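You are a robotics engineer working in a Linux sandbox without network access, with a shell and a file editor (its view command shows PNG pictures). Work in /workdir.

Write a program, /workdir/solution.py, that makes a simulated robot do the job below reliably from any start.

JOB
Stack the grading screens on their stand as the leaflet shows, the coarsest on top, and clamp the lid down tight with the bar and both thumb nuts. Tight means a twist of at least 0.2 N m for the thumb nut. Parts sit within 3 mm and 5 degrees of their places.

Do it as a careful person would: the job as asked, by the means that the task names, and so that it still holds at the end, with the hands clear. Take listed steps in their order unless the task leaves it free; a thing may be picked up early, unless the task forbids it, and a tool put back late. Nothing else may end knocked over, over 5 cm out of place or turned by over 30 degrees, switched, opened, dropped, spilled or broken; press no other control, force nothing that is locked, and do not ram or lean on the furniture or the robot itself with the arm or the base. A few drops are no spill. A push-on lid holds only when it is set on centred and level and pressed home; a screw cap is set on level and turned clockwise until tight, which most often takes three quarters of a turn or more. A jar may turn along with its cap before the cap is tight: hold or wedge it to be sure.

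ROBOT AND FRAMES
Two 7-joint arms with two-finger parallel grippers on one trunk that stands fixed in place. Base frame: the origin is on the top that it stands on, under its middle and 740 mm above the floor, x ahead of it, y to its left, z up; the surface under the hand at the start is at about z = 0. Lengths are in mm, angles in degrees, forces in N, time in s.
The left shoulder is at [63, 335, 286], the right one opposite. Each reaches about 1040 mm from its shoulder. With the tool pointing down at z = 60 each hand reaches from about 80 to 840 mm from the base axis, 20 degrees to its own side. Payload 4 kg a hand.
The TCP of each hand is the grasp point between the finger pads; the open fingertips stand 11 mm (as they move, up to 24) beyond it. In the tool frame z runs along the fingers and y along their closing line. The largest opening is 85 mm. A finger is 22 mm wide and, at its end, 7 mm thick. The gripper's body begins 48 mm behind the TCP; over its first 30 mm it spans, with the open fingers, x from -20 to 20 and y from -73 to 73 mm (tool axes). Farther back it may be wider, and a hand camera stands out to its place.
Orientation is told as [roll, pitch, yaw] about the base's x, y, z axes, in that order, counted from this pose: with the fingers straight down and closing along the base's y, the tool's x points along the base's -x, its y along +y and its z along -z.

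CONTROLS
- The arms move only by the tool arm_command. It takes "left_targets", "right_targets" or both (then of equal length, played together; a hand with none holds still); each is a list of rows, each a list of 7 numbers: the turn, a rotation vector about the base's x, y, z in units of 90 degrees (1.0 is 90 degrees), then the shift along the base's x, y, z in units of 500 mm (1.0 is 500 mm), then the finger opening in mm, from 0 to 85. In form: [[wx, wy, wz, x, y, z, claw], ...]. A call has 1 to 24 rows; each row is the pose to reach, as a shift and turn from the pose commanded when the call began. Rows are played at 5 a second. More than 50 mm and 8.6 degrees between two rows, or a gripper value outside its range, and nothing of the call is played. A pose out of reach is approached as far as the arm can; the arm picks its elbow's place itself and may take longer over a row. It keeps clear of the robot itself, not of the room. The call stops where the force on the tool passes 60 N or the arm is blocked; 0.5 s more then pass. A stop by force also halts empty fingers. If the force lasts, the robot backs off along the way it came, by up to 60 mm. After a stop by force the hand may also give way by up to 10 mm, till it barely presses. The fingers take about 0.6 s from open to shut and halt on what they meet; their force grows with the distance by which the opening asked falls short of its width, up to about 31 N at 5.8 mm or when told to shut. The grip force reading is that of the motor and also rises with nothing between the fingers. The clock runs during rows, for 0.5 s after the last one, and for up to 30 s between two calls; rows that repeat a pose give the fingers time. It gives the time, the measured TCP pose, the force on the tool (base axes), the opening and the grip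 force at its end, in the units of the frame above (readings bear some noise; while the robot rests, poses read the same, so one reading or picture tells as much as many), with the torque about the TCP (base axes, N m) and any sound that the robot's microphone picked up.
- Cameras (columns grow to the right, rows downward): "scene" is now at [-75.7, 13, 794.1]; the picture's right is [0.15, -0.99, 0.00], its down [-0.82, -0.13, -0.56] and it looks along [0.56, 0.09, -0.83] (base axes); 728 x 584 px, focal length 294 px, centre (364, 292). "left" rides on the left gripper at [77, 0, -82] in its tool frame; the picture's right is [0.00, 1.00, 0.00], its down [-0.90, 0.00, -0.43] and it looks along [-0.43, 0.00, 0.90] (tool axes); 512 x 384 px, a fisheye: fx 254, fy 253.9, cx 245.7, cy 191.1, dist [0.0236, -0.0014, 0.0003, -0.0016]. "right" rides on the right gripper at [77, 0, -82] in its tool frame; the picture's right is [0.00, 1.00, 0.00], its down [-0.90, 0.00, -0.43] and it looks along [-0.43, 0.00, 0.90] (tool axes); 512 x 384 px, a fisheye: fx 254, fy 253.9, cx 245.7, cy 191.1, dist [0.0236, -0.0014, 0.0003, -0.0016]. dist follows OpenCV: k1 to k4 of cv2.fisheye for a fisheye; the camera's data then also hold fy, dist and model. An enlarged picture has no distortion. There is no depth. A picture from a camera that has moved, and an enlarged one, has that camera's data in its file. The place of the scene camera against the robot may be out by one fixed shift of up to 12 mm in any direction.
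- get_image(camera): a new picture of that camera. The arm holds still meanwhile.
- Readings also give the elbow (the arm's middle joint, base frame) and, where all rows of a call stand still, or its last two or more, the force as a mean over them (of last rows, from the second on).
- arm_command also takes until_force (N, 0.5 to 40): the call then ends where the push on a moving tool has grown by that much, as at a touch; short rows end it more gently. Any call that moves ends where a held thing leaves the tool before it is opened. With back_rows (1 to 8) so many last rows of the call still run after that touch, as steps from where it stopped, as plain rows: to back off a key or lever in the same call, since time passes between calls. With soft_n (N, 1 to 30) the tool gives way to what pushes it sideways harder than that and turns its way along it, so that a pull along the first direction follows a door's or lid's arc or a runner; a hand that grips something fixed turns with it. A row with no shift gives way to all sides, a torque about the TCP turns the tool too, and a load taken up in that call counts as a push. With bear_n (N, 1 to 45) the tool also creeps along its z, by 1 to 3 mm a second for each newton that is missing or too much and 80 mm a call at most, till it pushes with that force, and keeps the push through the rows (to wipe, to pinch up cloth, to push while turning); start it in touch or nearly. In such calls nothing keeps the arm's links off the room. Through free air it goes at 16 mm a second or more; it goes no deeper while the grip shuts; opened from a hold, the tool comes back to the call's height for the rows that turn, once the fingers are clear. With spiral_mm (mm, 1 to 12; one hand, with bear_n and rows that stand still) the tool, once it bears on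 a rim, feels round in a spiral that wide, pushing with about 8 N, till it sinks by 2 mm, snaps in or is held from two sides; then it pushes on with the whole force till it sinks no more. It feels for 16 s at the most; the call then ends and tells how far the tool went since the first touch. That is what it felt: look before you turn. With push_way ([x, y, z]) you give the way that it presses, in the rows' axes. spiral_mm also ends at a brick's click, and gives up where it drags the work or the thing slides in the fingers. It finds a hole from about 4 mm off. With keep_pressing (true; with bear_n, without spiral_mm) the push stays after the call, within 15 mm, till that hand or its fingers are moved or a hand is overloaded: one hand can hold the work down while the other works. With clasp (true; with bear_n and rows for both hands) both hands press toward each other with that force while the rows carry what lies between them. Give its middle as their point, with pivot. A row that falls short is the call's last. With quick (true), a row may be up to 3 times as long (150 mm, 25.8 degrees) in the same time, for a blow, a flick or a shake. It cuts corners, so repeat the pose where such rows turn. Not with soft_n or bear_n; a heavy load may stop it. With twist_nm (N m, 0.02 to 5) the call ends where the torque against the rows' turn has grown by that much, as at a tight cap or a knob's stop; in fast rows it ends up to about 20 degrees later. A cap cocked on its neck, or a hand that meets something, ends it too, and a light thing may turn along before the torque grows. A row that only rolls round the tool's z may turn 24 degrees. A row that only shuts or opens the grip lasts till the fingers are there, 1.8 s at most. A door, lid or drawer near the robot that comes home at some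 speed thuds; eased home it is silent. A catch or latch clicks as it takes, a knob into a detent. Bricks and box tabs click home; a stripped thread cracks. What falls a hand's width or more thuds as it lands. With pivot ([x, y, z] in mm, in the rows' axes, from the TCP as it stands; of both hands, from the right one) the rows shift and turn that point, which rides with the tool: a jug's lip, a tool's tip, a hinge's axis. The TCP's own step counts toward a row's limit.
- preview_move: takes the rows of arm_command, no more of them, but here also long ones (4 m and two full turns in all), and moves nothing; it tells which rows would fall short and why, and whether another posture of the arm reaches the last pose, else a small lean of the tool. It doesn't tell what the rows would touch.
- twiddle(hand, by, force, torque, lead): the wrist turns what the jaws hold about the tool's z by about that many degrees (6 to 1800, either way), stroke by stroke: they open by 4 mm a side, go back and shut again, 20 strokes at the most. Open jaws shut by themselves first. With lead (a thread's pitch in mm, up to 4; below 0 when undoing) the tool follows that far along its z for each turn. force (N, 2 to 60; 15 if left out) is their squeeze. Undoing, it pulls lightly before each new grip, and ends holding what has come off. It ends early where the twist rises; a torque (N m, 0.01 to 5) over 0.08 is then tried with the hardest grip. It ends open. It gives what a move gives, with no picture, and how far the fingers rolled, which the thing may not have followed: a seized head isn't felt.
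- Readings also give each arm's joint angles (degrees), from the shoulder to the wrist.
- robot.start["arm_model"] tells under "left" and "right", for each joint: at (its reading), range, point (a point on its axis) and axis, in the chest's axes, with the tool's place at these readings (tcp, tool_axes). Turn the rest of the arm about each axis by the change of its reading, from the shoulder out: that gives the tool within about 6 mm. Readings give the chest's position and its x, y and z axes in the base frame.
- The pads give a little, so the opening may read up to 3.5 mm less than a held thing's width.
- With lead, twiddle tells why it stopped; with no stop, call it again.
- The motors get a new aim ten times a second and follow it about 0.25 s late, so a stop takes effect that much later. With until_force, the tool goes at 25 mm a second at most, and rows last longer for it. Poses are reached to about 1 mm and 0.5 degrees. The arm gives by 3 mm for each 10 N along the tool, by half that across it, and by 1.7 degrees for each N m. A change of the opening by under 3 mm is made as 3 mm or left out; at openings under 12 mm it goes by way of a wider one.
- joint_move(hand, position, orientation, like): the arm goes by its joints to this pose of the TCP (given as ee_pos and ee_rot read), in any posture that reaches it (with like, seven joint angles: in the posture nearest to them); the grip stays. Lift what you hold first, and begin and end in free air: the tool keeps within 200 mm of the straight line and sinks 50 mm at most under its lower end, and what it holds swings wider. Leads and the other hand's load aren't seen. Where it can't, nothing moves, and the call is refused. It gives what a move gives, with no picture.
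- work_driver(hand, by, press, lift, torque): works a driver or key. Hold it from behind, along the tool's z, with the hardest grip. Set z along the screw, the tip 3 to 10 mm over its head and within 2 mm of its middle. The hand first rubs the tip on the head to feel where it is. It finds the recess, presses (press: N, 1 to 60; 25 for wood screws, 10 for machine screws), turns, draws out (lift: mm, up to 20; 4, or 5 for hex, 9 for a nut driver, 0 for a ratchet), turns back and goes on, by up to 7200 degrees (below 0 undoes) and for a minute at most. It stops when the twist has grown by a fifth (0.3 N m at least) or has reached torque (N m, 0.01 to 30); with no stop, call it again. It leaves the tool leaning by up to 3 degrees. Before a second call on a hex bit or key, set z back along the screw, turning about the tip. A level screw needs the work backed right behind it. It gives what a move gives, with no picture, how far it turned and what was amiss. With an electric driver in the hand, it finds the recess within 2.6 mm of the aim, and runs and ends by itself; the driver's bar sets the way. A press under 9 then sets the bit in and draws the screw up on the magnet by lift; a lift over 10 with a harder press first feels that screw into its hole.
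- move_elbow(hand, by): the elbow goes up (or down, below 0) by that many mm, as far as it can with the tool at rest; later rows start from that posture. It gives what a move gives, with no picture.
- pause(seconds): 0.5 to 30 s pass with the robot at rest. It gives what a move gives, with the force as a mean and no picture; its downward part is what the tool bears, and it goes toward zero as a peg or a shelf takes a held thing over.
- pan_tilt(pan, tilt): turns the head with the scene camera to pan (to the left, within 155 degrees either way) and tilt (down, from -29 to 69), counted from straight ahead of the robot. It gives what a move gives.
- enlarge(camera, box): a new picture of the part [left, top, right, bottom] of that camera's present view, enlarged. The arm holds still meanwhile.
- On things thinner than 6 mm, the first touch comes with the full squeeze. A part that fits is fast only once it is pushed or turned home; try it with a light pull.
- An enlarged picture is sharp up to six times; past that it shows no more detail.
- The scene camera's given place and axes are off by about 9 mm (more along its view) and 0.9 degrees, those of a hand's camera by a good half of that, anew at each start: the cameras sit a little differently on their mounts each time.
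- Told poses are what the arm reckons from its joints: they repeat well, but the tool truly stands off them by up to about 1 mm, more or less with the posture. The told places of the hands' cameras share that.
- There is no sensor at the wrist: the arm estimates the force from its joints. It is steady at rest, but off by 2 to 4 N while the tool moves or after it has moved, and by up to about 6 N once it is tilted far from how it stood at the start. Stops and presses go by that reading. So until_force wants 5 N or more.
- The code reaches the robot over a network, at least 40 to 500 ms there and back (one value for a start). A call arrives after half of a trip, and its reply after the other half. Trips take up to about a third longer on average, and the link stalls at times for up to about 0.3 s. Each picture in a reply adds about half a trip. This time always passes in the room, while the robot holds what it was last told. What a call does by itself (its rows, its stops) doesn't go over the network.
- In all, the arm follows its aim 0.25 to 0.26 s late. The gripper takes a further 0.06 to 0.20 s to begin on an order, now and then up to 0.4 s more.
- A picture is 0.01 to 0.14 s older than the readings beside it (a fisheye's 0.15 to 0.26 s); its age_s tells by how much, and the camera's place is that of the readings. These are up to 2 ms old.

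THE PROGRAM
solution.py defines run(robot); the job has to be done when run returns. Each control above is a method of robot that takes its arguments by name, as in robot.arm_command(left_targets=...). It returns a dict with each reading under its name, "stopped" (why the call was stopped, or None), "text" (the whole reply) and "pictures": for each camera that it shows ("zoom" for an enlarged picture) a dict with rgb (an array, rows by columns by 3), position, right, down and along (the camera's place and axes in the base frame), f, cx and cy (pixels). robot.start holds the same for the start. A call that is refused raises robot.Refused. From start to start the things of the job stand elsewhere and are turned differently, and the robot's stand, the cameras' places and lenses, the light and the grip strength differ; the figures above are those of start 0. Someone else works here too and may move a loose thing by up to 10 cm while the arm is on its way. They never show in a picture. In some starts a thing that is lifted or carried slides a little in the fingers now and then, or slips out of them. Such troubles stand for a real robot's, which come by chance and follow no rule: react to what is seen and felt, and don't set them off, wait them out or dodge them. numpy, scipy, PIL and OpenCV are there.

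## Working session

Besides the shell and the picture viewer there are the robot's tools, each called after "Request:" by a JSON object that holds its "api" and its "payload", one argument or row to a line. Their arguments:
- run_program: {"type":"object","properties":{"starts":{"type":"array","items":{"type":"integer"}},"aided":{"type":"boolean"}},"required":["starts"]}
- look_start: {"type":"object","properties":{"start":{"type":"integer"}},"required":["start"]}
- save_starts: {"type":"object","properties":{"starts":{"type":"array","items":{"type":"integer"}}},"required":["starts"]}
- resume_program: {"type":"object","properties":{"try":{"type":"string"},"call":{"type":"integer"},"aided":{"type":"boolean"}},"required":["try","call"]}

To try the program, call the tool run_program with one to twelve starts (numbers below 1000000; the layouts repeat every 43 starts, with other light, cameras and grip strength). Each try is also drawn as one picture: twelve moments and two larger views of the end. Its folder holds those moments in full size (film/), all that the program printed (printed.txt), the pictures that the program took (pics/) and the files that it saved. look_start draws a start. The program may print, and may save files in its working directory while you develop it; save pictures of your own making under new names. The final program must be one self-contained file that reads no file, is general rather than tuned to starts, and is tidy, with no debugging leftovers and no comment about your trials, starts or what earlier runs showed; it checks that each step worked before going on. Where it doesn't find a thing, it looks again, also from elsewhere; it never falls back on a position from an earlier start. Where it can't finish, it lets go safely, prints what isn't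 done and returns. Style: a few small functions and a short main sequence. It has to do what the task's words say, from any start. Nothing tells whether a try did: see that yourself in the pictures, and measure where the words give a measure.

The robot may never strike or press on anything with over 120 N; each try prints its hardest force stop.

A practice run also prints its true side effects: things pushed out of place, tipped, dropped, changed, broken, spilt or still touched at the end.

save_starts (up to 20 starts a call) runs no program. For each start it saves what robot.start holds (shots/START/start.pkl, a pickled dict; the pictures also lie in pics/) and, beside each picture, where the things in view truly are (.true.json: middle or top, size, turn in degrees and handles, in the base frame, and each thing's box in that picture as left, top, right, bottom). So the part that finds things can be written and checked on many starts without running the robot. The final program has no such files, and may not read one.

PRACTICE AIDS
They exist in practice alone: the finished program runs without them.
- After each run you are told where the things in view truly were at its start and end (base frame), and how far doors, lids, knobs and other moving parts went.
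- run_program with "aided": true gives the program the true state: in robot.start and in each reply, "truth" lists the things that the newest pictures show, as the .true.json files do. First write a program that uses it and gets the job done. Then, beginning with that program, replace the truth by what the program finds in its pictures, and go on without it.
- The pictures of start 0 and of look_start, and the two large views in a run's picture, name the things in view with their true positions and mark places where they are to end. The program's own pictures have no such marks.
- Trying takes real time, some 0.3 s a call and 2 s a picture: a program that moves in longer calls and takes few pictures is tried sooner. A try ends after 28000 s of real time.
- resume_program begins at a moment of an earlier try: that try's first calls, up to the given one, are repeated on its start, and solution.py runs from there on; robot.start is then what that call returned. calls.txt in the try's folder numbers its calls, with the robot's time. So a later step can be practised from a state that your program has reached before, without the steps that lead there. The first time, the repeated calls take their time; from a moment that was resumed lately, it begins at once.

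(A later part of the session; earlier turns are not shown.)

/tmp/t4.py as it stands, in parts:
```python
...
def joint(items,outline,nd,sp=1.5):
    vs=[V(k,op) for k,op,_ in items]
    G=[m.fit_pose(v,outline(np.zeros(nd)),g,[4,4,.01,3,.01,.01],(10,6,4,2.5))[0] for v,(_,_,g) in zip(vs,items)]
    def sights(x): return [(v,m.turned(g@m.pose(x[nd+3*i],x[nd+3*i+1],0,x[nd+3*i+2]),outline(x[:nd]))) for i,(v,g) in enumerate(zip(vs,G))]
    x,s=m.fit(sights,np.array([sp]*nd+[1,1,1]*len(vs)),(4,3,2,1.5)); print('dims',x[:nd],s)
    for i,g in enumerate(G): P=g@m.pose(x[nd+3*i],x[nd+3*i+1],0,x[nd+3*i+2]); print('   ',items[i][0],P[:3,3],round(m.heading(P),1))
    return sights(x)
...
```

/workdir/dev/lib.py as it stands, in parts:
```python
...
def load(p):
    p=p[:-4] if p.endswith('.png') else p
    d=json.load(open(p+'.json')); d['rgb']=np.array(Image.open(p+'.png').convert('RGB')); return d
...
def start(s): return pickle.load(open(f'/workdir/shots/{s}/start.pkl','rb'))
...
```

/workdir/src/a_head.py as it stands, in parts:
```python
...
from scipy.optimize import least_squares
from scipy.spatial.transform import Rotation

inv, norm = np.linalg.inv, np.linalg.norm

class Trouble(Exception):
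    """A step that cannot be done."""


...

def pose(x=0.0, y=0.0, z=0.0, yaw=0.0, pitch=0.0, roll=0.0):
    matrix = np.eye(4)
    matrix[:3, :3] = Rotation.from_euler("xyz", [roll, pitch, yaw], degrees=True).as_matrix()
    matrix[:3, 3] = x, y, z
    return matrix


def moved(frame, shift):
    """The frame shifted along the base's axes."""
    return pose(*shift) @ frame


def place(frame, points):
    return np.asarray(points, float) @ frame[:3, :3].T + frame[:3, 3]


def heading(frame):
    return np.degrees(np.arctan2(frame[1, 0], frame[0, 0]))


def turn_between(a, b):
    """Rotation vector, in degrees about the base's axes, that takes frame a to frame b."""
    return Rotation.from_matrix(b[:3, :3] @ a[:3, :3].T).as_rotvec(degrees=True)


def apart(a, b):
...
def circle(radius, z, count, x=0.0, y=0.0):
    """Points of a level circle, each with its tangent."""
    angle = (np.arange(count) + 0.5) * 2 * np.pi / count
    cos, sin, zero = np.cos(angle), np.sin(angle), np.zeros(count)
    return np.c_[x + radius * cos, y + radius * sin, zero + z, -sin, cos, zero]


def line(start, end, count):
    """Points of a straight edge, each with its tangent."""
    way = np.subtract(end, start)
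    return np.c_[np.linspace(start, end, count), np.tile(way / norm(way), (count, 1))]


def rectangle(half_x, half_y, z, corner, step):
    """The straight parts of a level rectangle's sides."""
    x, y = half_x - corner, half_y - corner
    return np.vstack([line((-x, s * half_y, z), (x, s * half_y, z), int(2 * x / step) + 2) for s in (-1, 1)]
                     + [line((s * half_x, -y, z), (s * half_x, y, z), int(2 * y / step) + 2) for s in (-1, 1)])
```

View /tmp/m.png

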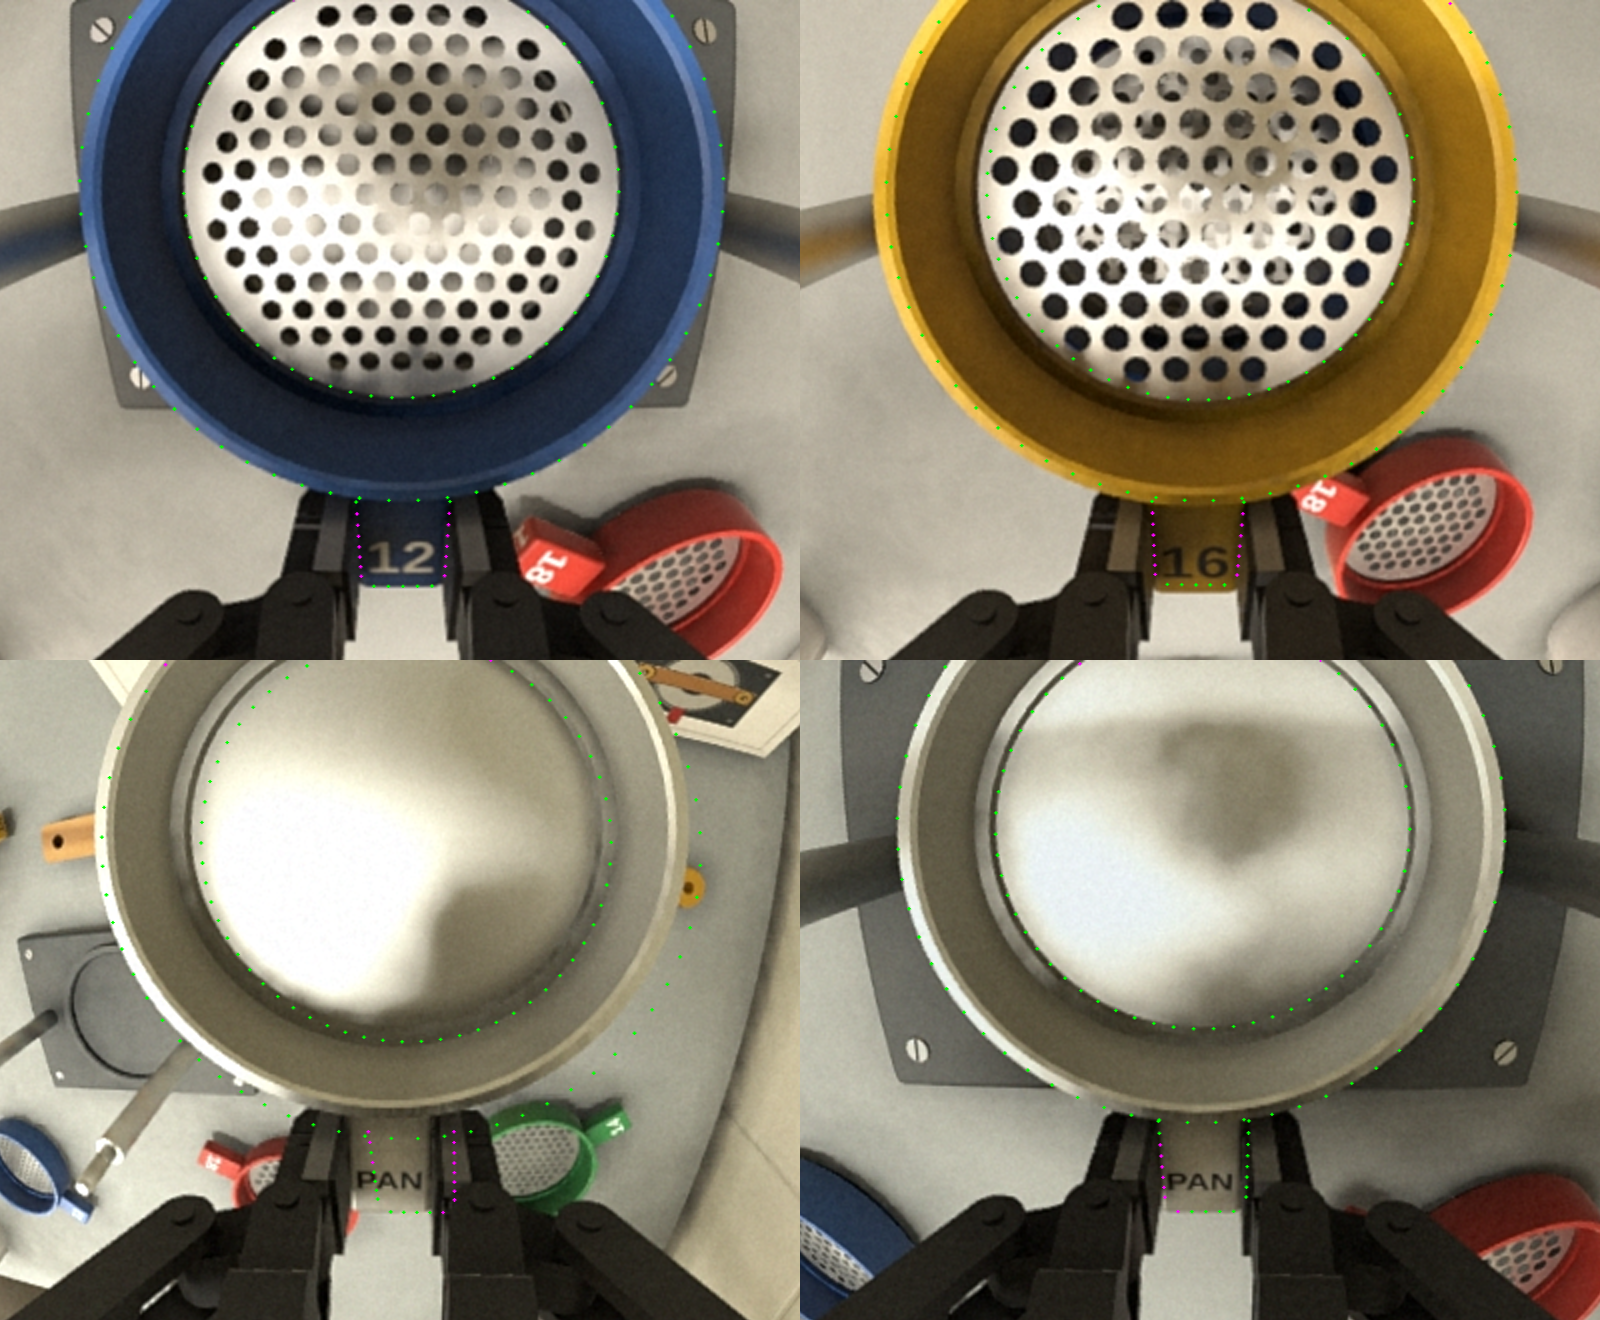

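```bash
cd /workdir && python - <<'E'
import sys; sys.path.insert(0,'dev')
from lib import *
print({str((start(s)['chest position'],start(s)['chest axes'])) for s in range(20)})
E
cat > src/b_parts.py <<'E'

# ---------------------------------------------------------------- the things of the job

ROD, STUD_TOP, PLATE, LEVEL = 74, 196, 16, 26  # rods' offset, their top, the seat's height, the rise per screen

# rim: edges by which a thing is found; paint: points that show its colour; outline: edges that its pose is
# fitted to; bulk: upright blocks (x, y, half length, half width, rounding, top); turns: yaws at which it is the same
Shape = namedtuple("Shape", "rim paint outline bulk turns")

TAB = np.vstack([line((60, side, 21), (83, side, 21), 8) for side in (-10, 10)] + [line((86.5, -7, 21), (86.5, 7, 21), 5)])
RING = Shape(circle(51, 32, 90), circle(50, 32, 48),
             np.vstack([circle(52.3, 31.5, 60), circle(45.3, 3, 60), TAB]),
             [(0, 0, 0, 0, 52, 32), (69, 0, 18, 10, 0, 21)], [0])
LID = Shape(np.vstack([circle(22, 24, 40), circle(52, 10, 40)]), circle(16, 24, 24),
            np.vstack([circle(21.8, 24, 40), circle(52, 10, 60)]),
            [(0, 0, 0, 0, 52, 11), (0, 0, 0, 0, 22, 24)], range(0, 360, 15))
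BAR = Shape(rectangle(89, 14, 14, 5, 3), rectangle(84, 8, 14, 0, 6),
            np.vstack([rectangle(89, 14, 14, 7, 5), circle(5, 14, 20, -ROD), circle(5, 14, 20, ROD)]),
            [(0, 0, 89, 14, 0, 14)], [0, 180])
NUT = Shape(circle(13.5, 14, 32), circle(9.5, 14, 24), np.vstack([circle(13.4, 14, 32), circle(4, 14, 24)]),
            [(0, 0, 0, 0, 14, 14)], range(0, 360, 15))
PLATE_EDGE = rectangle(65.2, 95.2, 13.5, 8, 12)
STAND = Shape(np.vstack([rectangle(65, 95, 16, 5, 5), circle(53, 19, 40)]), rectangle(58, 66, 16, 0, 8),
              np.vstack([PLATE_EDGE] + [circle(3.75, 17.2, 16, x, y) for x in (-52, 52) for y in (-82, 82)]
                        + [circle(2.9, STUD_TOP, 16, 0, y) for y in (-ROD, ROD)]),
              [(0, 0, 65, 95, 0, 19), (0, -ROD, 0, 0, 7, STUD_TOP), (0, ROD, 0, 0, 7, STUD_TOP)], [0, 180])

# colours: ranges of hue, saturation and brightness, with the bench as white; surer colours come first
Part = namedtuple("Part", "shape colours")
ANY_HUE = (-60, 300)
PARTS = {
    "stand": Part(STAND, [(ANY_HUE, (0, 0.2), (0.25, 0.8))]),
    "blue screen": Part(RING, [((200, 240), (0.2, 1), (0.2, 9))]),
    "green screen": Part(RING, [((105, 155), (0.18, 1), (0.2, 9))]),
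    "yellow screen": Part(RING, [((36, 55), (0.3, 1), (0.3, 9))]),
    "red screen": Part(RING, [((-15, 15), (0.22, 1), (0.25, 9))]),
    "lid": Part(LID, [(ANY_HUE, (0, 1), (0, 0.5))]),
    "bar": Part(BAR, [((22, 36), (0.27, 1), (0.45, 9))]),
    "pan": Part(RING, [(ANY_HUE, (0, 0.22), (0.5, 9))]),
    "nut": Part(NUT, [((33, 70), (0.25, 1), (0.5, 9)), (ANY_HUE, (0, 1), (1.25, 9))]),
}

# The leaflet's steps: each part and its seat on the stand, tabs to the front.
STEPS = [(name, pose(z=PLATE + level * LEVEL)) for level, name in enumerate(
    ["pan", "blue screen", "green screen", "yellow screen", "red screen", "lid"])]
STEPS += [("bar", pose(z=170, yaw=90)), ("nut", pose(y=-ROD, z=184)), ("nut", pose(y=ROD, z=184))]

# frame: the hand in the part's frame; exact: fit to set the part on the stand, not only to shift it on the bench
Grip = namedtuple("Grip", "frame width exact cost")


def finger_reach(opening):
    """How far the fingertips stand beyond the TCP."""
    return 24 - 13 * (opening / 85) ** 2.2


def grip(x, tip, width, lean, exact, cost=0, yaw=0, around=0):
    """A grip whose lowest fingertip corner is at height tip."""
    tip += 11 * abs(np.sin(np.radians(lean)))
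    frame = pose(yaw=around) @ pose(x, 0, tip, yaw, lean) @ pose(z=finger_reach(width))
    return Grip(frame, width, exact, cost + 0.4 * abs(lean))


def grips(shape):
    leans = (0, 10, -10, 20, -20, 30, -30, 40, -40)
    if shape is RING:
        return ([grip(71 - 0.27 * min(lean, 0), 4, 20, lean, -20 <= lean <= 30) for lean in leans if lean >= -30]
                + [grip(71 + 0.27 * max(lean, 0), 4, 20, lean, False, 3, 180) for lean in leans if lean <= 30]
                + [grip(50, 14, 3.5, lean, False, 8, yaw, around)
                   for lean in leans[:5] for yaw in (90, -90) for around in range(45, 316, 45)])
    if shape is BAR:
        return [grip(x, 2.5, 28, lean, x == 0 and abs(lean) <= 20, 0.15 * abs(x)) for lean in leans for x in (0, -45, 45)]
    if shape is LID:
        return [grip(-4 * np.tan(np.radians(lean)), 13, 44, lean, -10 <= lean <= 30) for lean in leans]
    return [grip(-4 * np.tan(np.radians(lean)), 2.5, 27.5, lean, lean == 0) for lean in leans]

E
cat > src/c_view.py <<'E'

# ---------------------------------------------------------------- seeing

class View:
    """A picture with its camera's pose; a hand's picture also knows where that hand's fingers are."""

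    def __init__(self, picture, mount=np.eye(4), hand=None, opening=0.0):
        self.picture, self.hand, self.opening = picture, hand, opening
        self.told = np.eye(4)
        axes = np.column_stack([picture[axis] for axis in ("right", "down", "along")])
        self.told[:3, :3], self.told[:3, 3] = Rotation.from_matrix(axes).as_matrix(), picture["position"]
        self.camera = self.told @ mount
        self.rgb = cv2.GaussianBlur(np.asarray(picture["rgb"], np.float32), (0, 0), 0.6)

    def balance(self, bench):
        """Scale the colours so that these points, most of them bare bench, are white."""
        shown = self.colours(self.project(bench[None]))[0][self.sees(bench)]
        if len(shown) < 30:
            shown = self.rgb.reshape(-1, 3)
        self.rgb /= np.median(shown, axis=0)
        return self

    def project(self, points):
        lens = self.picture
        x, y, z = np.moveaxis(place(inv(self.camera), points), -1, 0)
        if lens.get("model") == "fisheye":
            radius = np.hypot(x, y) + 1e-9
            angle = np.minimum(np.arctan2(radius, z), 1.5)
            scale = angle * np.polyval([*lens["dist"][::-1], 1], angle ** 2) / radius
        else:
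            scale = 1 / np.maximum(z, 1e-3)
        return np.stack([lens["f"] * x * scale + lens["cx"], lens.get("fy", lens["f"]) * y * scale + lens["cy"]], -1)

    def project_edge(self, edge):
        """An outline's pixels and its directions there."""
        pixels = self.project(edge[..., :3])
        along = self.project(edge[..., :3] + 0.1 * edge[..., 3:]) - pixels
        return pixels, along / (norm(along, axis=-1, keepdims=True) + 1e-9)

    def colours(self, pixels):
        return cv2.remap(self.rgb, pixels.astype(np.float32), None, cv2.INTER_LINEAR, borderMode=cv2.BORDER_REPLICATE)

    def sees(self, points, posts=()):
        """Which points lie in the picture, neither behind the camera's own gripper nor behind a post."""
        pixels, (height, width) = self.project(points), self.rgb.shape[:2]
        seen = np.all((pixels > 2) & (pixels < [width - 3, height - 3]), axis=-1)
        if self.hand is not None:
            eye, local = place(inv(self.hand), self.camera[:3, 3]), place(inv(self.hand), points)
            seen &= norm(pixels - [self.picture["cx"], self.picture["cy"]], axis=-1) < 1.08 * self.picture["f"]
            for face in (-11, -4, 4, 11):
                share = (face - eye[0]) / np.maximum(local[..., 0] - eye[0], 1e-6)
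                _, y, z = np.moveaxis(eye + (local - eye) * share[..., None], -1, 0)
                aside, above = np.abs(y) - self.opening / 2, z + finger_reach(self.opening) + 2
                finger = (above > 0) & (aside > -1.5) & (aside < np.maximum(10, above - 10))
                seen &= ~((share < 1) & (finger | (z > 44)))
        sight = self.camera[:3, 3] - points
        for x, y, radius, top in posts:
            to_post = [x, y] - points[..., :2]
            share = (to_post * sight[..., :2]).sum(-1) / (sight[..., :2] ** 2 + 1e-9).sum(-1)
            share = np.clip(share, 0, np.minimum((top - points[..., 2]) / sight[..., 2], 1))
            seen &= (norm(to_post - sight[..., :2] * share[..., None], axis=-1) > radius) | (share < 0)
        return seen


class Plan:
    """A square of the bench as seen from straight above, rebuilt from one view."""

    def __init__(self, view, frame, half, cell, posts=()):
        self.view, self.frame, self.cell, self.posts = view, frame, cell, posts
        self.steps = np.arange(-half, half + cell / 2, cell)
        self.layers = {}

    def layer(self, z):
        """Colours, edge directions (as doubled angles) and visibility at a height."""
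        if z not in self.layers:
            x, y = np.meshgrid(self.steps, self.steps)
            points = place(self.frame, np.dstack([x, y, np.full_like(x, z)]))
            rgb, seen = self.view.colours(self.view.project(points)), self.view.sees(points, self.posts)
            smooth = cv2.GaussianBlur(np.sqrt(rgb), (0, 0), 0.6)
            slope = cv2.Sobel(smooth, -1, 1, 0) + 1j * cv2.Sobel(smooth, -1, 0, 1)
            edges = (slope ** 2).sum(2) / ((np.abs(slope) ** 2).sum(2) + 0.03)
            self.layers[z] = rgb, edges * seen, seen
        return self.layers[z]

    def total(self, layer, points, weights):
        """For every cell, the weighted sum of a layer over points set off from that cell."""
        cells = np.rint(points[:, 1::-1] / self.cell).astype(int)
        reach = np.abs(cells).max()
        kernel = np.zeros((2 * reach + 1,) * 2, np.float32)
        np.add.at(kernel, tuple((cells + reach).T), weights)
        return cv2.filter2D(layer.astype(np.float32), -1, kernel, borderType=cv2.BORDER_CONSTANT)

    def rim_match(self, rim):
        """For every cell, how well the edges there follow a rim."""
        score = 0
        for z in set(rim[:, 2]):
            level, edges = rim[rim[:, 2] == z], self.layer(z)[1]
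            across = -(level[:, 3] + 1j * level[:, 4]) ** 2
            score = score + self.total(edges.real, level, across.real) + self.total(edges.imag, level, across.imag)
        return np.maximum(score / len(rim), 0)

    def candidates(self, part, count):
        """The best places for a part, as (score, pose)."""
        shape = part.shape
        rgb, _, seen = self.layer(shape.paint[0, 2])
        paint, scores = painted(part, rgb) & seen, []
        yaws = range(0, 180, 7) if len(shape.turns) == 2 else [0]
        for yaw in yaws:
            share = self.total(paint, turned(pose(yaw=yaw), shape.paint), 1 / len(shape.paint))
            if shape is NUT:
                share -= self.total(paint, circle(25, 0, 32), 1 / 32)
            scores.append(share * self.rim_match(turned(pose(yaw=yaw), shape.rim)))
        best, found = np.max(scores, axis=0), []
        for _ in range(count):
            row, column = np.unravel_index(best.argmax(), best.shape)
            yaw = yaws[np.argmax([score[row, column] for score in scores])]
            where = self.frame @ pose(self.steps[column], self.steps[row], 0, yaw)
            found.append((float(best[row, column]), turn_to_tab(self.view, part, where) if shape is RING else where))
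            cv2.circle(best, (int(column), int(row)), int(24 / self.cell), 0, -1)
        return found


def painted(part, rgb):
    """Where a picture shows the part's colour."""
    hsv = cv2.cvtColor(rgb, cv2.COLOR_RGB2HSV)
    hsv[..., 0] = (hsv[..., 0] + 60) % 360 - 60
    return np.any([cv2.inRange(hsv, *np.array(ranges, float).T.copy()) for ranges in part.colours], axis=0)


def contrast(view, edges, gap):
    """For each of several outlines, how clearly the colours differ gap pixels to either side of it."""
    pixels, along = view.project_edge(edges)
    across = gap * along[..., ::-1] * [1, -1]
    step = ((view.colours(pixels + across) ** 0.5 - view.colours(pixels - across) ** 0.5) ** 2).sum(-1)
    return step / (step + 0.01)


def turn_to_tab(view, part, ring):
    """A ring's pose, turned to where its tab shows."""
    frames = ring @ pose(yaw=np.arange(0, 360, 2))
    edges, faces = turned(frames, TAB), turned(frames, TAB * [0.96, 0.7, 1, 1, 1, 1])[..., :3]
    score = contrast(view, edges, 1.5) * view.sees(edges[..., :3]) * painted(part, view.colours(view.project(faces)))
    return frames[score.mean(1).argmax()]

E
cat > src/d_fit.py <<'E'

def trace(view, edge, reach):
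    """The picture's edges within reach (pixels) of an outline: their pixels, normals and weights."""
    pixels, along = view.project_edge(edge)
    normal = along[:, ::-1] * [1, -1]
    offsets = np.arange(-reach - 1, reach + 1.25, 0.5)
    grid = pixels[:, None] + offsets[:, None] * normal[:, None]
    profile = np.mean([view.colours(grid + k * along[:, None]) for k in (-1, 0, 1)], axis=0) ** 0.5
    slope = norm(profile[:, 2:] - profile[:, :-2], axis=2)
    before, peak, after = slope[:, :-2], slope[:, 1:-1], slope[:, 2:]
    strength = np.where((peak >= before) & (peak >= after), peak, 0)
    best = np.arange(len(edge)), (np.sqrt(strength) * np.exp(-0.5 * (offsets[2:-2] / reach) ** 2)).argmax(1)
    shift = offsets[2:-2][best[1]] + 0.25 * ((after - before) / np.maximum(2 * peak - before - after, 1e-6))[best]
    weight = (strength[best] ** 2 + 1e-9) / (strength[best] ** 2 + 0.015 ** 2)
    return pixels + np.clip(shift, -reach, reach)[:, None] * normal, normal, weight * view.sees(edge[:, :3])


def fit(sights, start, spread, reaches):
    """The parameters for which sights(parameters), a list of (view, outline), follows the pictures' edges.

    Also gives the share of the outlines' visible points that then lie on an edge.
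    """
    x = start / spread
    for reach in reaches:
        traces = [trace(view, edge, reach) for view, edge in sights(x * spread)]
        weights = np.concatenate([weight for _, _, weight in traces])

        def misses(x):
            return np.concatenate([((view.project(edge[:, :3]) - pixels) * normal).sum(1)
                                   for (view, edge), (pixels, normal, _) in zip(sights(x * spread), traces)])

        x = least_squares(lambda x: np.r_[misses(x) * weights, 0.5 * x], x, loss="cauchy", f_scale=reach / 4,
                          max_nfev=12).x
    return x * spread, float(np.sum(weights * (np.abs(misses(x)) < 1)) / max(np.count_nonzero(weights), 20))


def fit_pose(view, outline, guess, spread, pivot=np.eye(4)):
    """A part's pose near a guess, and how well its outline shows there.

    spread is how far it may be off (x, y, z, yaw, pitch, roll) about a pivot in the part's frame.
    """
    def posed(x):
        return guess @ pivot @ pose(*np.transpose(x)) @ inv(pivot)

    spread, pool, random = np.maximum(spread, 1e-3), np.zeros((1, 6)), np.random.default_rng(0)
    for scale, gap in ((1, 3), (0.4, 2), (0.2, 1.5), (0.08, 1)):
        trials = np.vstack([pool, random.choice(pool, 900) + scale * spread * random.normal(size=(900, 6))])
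        edges = turned(posed(trials), outline)
        seen = view.sees(edges[len(pool) - 1, :, :3])
        score = (contrast(view, edges, gap) * seen).sum(1) / max(seen.sum(), 1) - 0.003 * ((trials / spread) ** 2).sum(1)
        pool = trials[np.argsort(score)[-30:]]
    x, support = fit(lambda x: [(view, turned(posed(x), outline))], pool[-1], spread, (2.5, 2, 1.5))
    return posed(x), support


def fit_mount(views, stand):
    """How a hand's camera truly sits, and where the stand is, from several views of the stand."""
    def sights(x, outline):
        for view in views:
            view.camera = view.told @ pose(*x[:6])
        return [(view, turned(stand @ pose(*x[6:]), outline)) for view in views]

    spread = np.array([5, 5, 5, 0.6, 0.6, 0.6, 8, 8, 1, 3, 0.1, 0.1])
    x, _ = fit(lambda x: sights(x, PLATE_EDGE), np.zeros(12), spread, (14, 8, 4))
    x, support = fit(lambda x: sights(x, STAND.outline), x, spread, (3, 2, 1.5))
    return pose(*x[:6]), stand @ pose(*x[6:]), support

E
python - <<'E'
s=open('/workdir/src/a_head.py').read()
a=s.index('def pose('); b=s.index('def moved(')
s=s[:a]+'''def pose(x=0.0, y=0.0, z=0.0, yaw=0.0, pitch=0.0, roll=0.0):
    """A pose, or a stack of poses where arrays are given."""
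    values = np.stack(np.broadcast_arrays(x, y, z, roll, pitch, yaw), -1)
    matrix = np.tile(np.eye(4), values.shape[:-1] + (1, 1))
    matrix[..., :3, :3] = Rotation.from_euler("xyz", values[..., 3:], degrees=True).as_matrix()
    matrix[..., :3, 3] = values[..., :3]
    return matrix


def raised(frame, by):
    return pose(z=by) @ frame


def place(frame, points):
    """Points of a frame in the base frame."""
    return np.asarray(points, float) @ frame[:3, :3].T + frame[:3, 3]


def turned(frames, edge):
    """An outline's points and tangents in the base frame, for one pose or a stack of them."""
    axes = np.swapaxes(frames[..., :3, :3], -1, -2)
    return np.concatenate([edge[:, :3] @ axes + frames[..., None, :3, 3], edge[:, 3:] @ axes], -1)


'''+s[s.index('def heading('):]
open('/workdir/src/a_head.py','w').write(s)
E
cat > src/e_arm.py <<'E'

# ---------------------------------------------------------------- keeping clear

def blocks(frame, bulk):
    """Upright blocks in the base frame, as rows of x, y, yaw, half length, half width, rounding, top."""
    return [(*place(frame, (x, y, 0))[:2], np.radians(heading(frame)), half_x, half_y, rounding, top + frame[2, 3])
            for x, y, half_x, half_y, rounding, top in bulk]


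def clearance(balls, obstacles):
    """The least gap between balls (x, y, z, radius) and blocks."""
    x, y, yaw, half_x, half_y, rounding, top = np.transpose(obstacles)
    local = (balls[:, :1] - x + 1j * (balls[:, 1:2] - y)) * np.exp(-1j * yaw)

    def outside(a, b):
        return np.hypot(np.maximum(a, 0), np.maximum(b, 0)) + np.minimum(np.maximum(a, b), 0)

    beside = outside(np.abs(local.real) - half_x, np.abs(local.imag) - half_y) - rounding
    return (outside(beside, balls[:, 2:3] - top) - balls[:, 3:]).min()


def gap_between(balls, others):
    return (cdist(balls[:, :3], others[:, :3]) - balls[:, 3:] - others[:, 3]).min()


def hand_balls(hand, opening):
    """Balls that fill the gripper, its camera and the wrist."""
    half, tip = opening / 2, -finger_reach(opening)
    finger = [(x, half + 3.5, tip + z, 5) for x in (-6.5, 6.5) for z in (4, 13, 22)]
    side = finger + [(0, half + 11, tip + 37, 15), (0, half / 2 + 30, 40, 20), (0, half / 6 + 43, 67, 23), (-50, 22, 148, 30)]
    balls = np.array(side + [(x, -y, z, radius) for x, y, z, radius in side]
                     + [(0, 0, 80, 34), (-76, 0, 97, 24), (-40, 0, 100, 28), (30, 0, 100, 28)]
                     + [(0, 0, z, 46) for z in range(140, 320, 40)], float)
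    return np.c_[place(hand, balls[:, :3]), balls[:, 3]]


def part_balls(frame, shape):
    """Small balls round a part's lower edge."""
    return np.c_[place(frame, shape.outline[::3, :3] * [1, 1, 0] + [0, 0, 3]), np.full(len(shape.outline[::3]), 3)]


# ---------------------------------------------------------------- an arm

class Arm:
    """One arm: its kinematics, its moves and its camera."""

    LOW, HIGH = np.array([-172, -100, -170, 14, -170, 6, -173]), np.array([172, 120, 170, 143, 170, 115, 173])

    def __init__(self, robot, side):
        self.robot, self.side, self.reading = robot, side, robot.start
        self.model = {key: np.array(value, float) for key, value in robot.start["arm_model"][side].items()}
        self.chest = np.array(robot.start["chest position"], float)
        self.shoulder = self.model["point"][1] + self.chest
        self.claw = 85.0
        self.mount, self.stand = np.eye(4), None  # the camera's correction and the stand as this arm measures it
        self.load = None  # what it holds: its shape and its pose in the hand

    def read(self, key):
        return np.array(self.reading[f"{self.side}_{key}"], float)

    @property
    def hand(self):
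        return pose(*self.read("ee_pos"), *self.read("ee_rot")[::-1])

    @property
    def joints(self):
        return self.read("joint angles")

    def forward(self, joints):
        """The hand's pose, and a point and the axis of each joint."""
        model, turn, shift, points, axes = self.model, np.eye(3), self.chest, [], []
        for point, axis, angle in zip(model["point"], model["axis"], np.radians(joints - model["at"])):
            points.append(turn @ point + shift)
            axes.append(turn @ axis)
            turn = turn @ cv2.Rodrigues(axis * angle)[0]
            shift = points[-1] - turn @ point
        hand = np.eye(4)
        hand[:3, :3], hand[:3, 3] = turn @ model["tool_axes"].T * [-1, 1, -1], turn @ model["tcp"] + shift
        return hand, np.array(points), np.array(axes)

    def solve(self, goal):
        """Joint angles for a pose with the elbow straight up, or None."""
        x, y, z = place(goal, (0, 0, 309.5)) - self.shoulder
        if not 245 < norm([x, y, z]) < 735:
            return None
        joints = np.array([self.model["axis"][0, 2] * np.degrees(np.arctan2(y, x)), 30, 0, 90, 0, 60, 0])
        hand, _, axes = self.forward(joints)
        joints[6] = turn_between(hand, goal) @ axes[6]
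        free = [0, 1, 3, 4, 5, 6]
        for _ in range(25):
            hand, points, axes = self.forward(joints)
            error = np.r_[(goal - hand)[:3, 3] / 300, np.radians(turn_between(hand, goal))]
            if np.abs(error).max() < 5e-4:
                joints = (joints + 180) % 360 - 180
                return joints if self.margin(joints) > 0 else None
            jacobian = np.c_[np.cross(axes, hand[:3, 3] - points) / 300, axes].T[:, free]
            step = np.linalg.solve(jacobian.T @ jacobian + 1e-4 * np.eye(6), jacobian.T @ error)
            joints[free] += np.degrees(step * min(1, 0.5 / np.abs(step).max()))
        return None

    def margin(self, joints):
        """Degrees left to the nearest joint limit or stretched joint."""
        return min((joints - self.LOW).min(), (self.HIGH - joints).min())

    def link_balls(self, points):
        """Balls that fill the upper arm and the forearm."""
        upper, fore = np.linspace(points[1], points[3], 9)[2:], np.linspace(points[3], points[5], 8)[1:]
        return np.vstack([np.c_[upper, np.full(7, 55)], np.c_[fore, np.full(7, 48)]])

    def balls(self, joints):
        """Balls that fill the arm, its hand and what that holds."""
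        hand, points, _ = self.forward(joints)
        held = [part_balls(hand @ self.load[1], self.load[0])] if self.load else []
        return np.vstack([self.link_balls(points), hand_balls(hand, float(self.read("gripper_width"))), *held])

    def call(self, control, **arguments):
        """Use one of the robot's controls; gives why it stopped, or None."""
        try:
            self.reading = getattr(self.robot, control)(**arguments)
        except self.robot.Refused as refusal:
            raise Mishap(f"{control} was refused: {refusal}") from refusal
        if self.load and self.read("gripper_width") < self.load[2] - 2.5:
            self.load = None
            raise Slip("it slipped out of the fingers")
        return self.reading["stopped"]

    def swing(self, goal, joints):
        """Go to a pose by the joints."""
        angles = Rotation.from_matrix(goal[:3, :3]).as_euler("xyz", degrees=True)
        stopped = self.call("joint_move", hand=self.side, position=goal[:3, 3].tolist(), orientation=angles.tolist(),
                            like=joints.tolist())
        if stopped:
            raise Mishap(stopped)

    def slide(self, goal, step=20, **options):
        """Go straight to a pose, step mm a row."""
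        shift, turn = (goal - self.hand)[:3, 3], turn_between(self.hand, goal)
        count = int(np.clip(np.ceil(max(norm(shift) / step, norm(turn) / 4)), 1, 24))
        rows = [[*(turn * share / 90).tolist(), *(shift * share / 500).tolist(), self.claw]
                for share in np.arange(1, count + 1) / count]
        return self.call("arm_command", **{f"{self.side}_targets": rows}, **options)

    def settle(self, goal):
        """Go to a pose nearby and trim what is left."""
        for _ in range(4):
            if norm((goal - self.hand)[:3, 3]) < 0.2 and norm(turn_between(self.hand, goal)) < 0.15:
                break
            self.slide(goal, 8)

    def stay(self, rows=1, **options):
        return self.call("arm_command", **{f"{self.side}_targets": [[0, 0, 0, 0, 0, 0, self.claw]] * rows}, **options)

    def jaws(self, opening):
        self.claw, self.load = float(opening), None
        self.stay(2)

    def look(self):
        time.sleep(0.4)
        self.call("get_image", camera=self.side)
        return self.view()

    def view(self):
        return View(self.reading["pictures"][self.side], self.mount, self.hand, float(self.read("gripper_width")))

E
sed -i 's/^from scipy.spatial.transform import Rotation/from scipy.spatial.distance import cdist\nfrom scipy.spatial.transform import Rotation/' src/a_head.py
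python - <<'E'
s=open('/workdir/src/a_head.py').read()
s=s.replace('''class Trouble(Exception):
    """A step that cannot be done."""
''','''class Mishap(Exception):
    """A step went wrong; it may be tried again."""


class Slip(Mishap):
    """The hand lost what it held."""
''')
open('/workdir/src/a_head.py','w').write(s)
E
```

```text
{'([-0.0, 0.2, 285.8], [[1.0, 0.0, 0.0], [0.0, 1.0, 0.0], [0.0, 0.0, 1.0]])', '([0.2, -0.0, 285.9], [[1.0, 0.0, 0.0], [0.0, 1.0, 0.0], [0.0, 0.0, 1.0]])', '([-0.1, 0.1, 285.9], [[1.0, 0.0004, 0.0], [-0.0004, 1.0, 0.0], [0.0, 0.0, 1.0]])', '([-0.0, 0.0, 285.8], [[1.0, 0.0, 0.0], [0.0, 1.0, 0.0], [0.0, 0.0, 1.0]])', '([-0.1, 0.0, 285.7], [[1.0, 0.0, 0.0], [0.0, 1.0, 0.0], [0.0, 0.0, 1.0]])', '([0.0, -0.0, 285.8], [[1.0, 0.0004, 0.0], [-0.0004, 1.0, 0.0], [0.0, 0.0, 1.0]])', '([0.0, -0.0, 285.7], [[1.0, 0.0, 0.0], [0.0, 1.0, 0.0], [0.0, 0.0, 1.0]])', '([0.1, -0.0, 285.7], [[1.0, 0.0004, 0.0], [-0.0004, 1.0, 0.0], [0.0, 0.0, 1.0]])', '([-0.0, 0.1, 285.9], [[1.0, 0.0004, 0.0], [-0.0004, 1.0, 0.0], [0.0, 0.0, 1.0]])', '([-0.2, -0.1, 285.8], [[1.0, 0.0, 0.0], [0.0, 1.0, 0.0], [0.0, 0.0, 1.0]])', '([-0.2, 0.1, 285.9], [[1.0, 0.0, 0.0], [0.0, 1.0, 0.0], [0.0, 0.0, 1.0]])', '([-0.1, -0.1, 285.8], [[1.0, 0.0004, 0.0], [-0.0004, 1.0, 0.0], [0.0, 0.0, 1.0]])', '([0.1, -0.0, 285.9], [[1.0, 0.0004, 0.0], [-0.0004, 1.0, 0.0], [0.0, 0.0, 1.0]])', '([-0.1, -0.1, 285.8], [[1.0, 0.0, 0.0], [0.0, 1.0, 0.0], [0.0, 0.0, 1.0]])', '([-0.1, -0.1, 285.9], [[1.0, 0.0004, 0.0], [-0.0004, 1.0, 0.0], [0.0, 0.0, 1.0]])', '([0.0, -0.0, 285.8], [[1.0, 0.0, 0.0], [0.0, 1.0, 0.0], [0.0, 0.0, 1.0]])', '([0.0, 0.1, 285.8], [[1.0, 0.0, 0.0], [0.0, 1.0, 0.0], [0.0, 0.0, 1.0]])', '([-0.0, 0.1, 286.0], [[1.0, 0.0004, 0.0], [-0.0004, 1.0, 0.0], [0.0, 0.0, 1.0]])'}
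```

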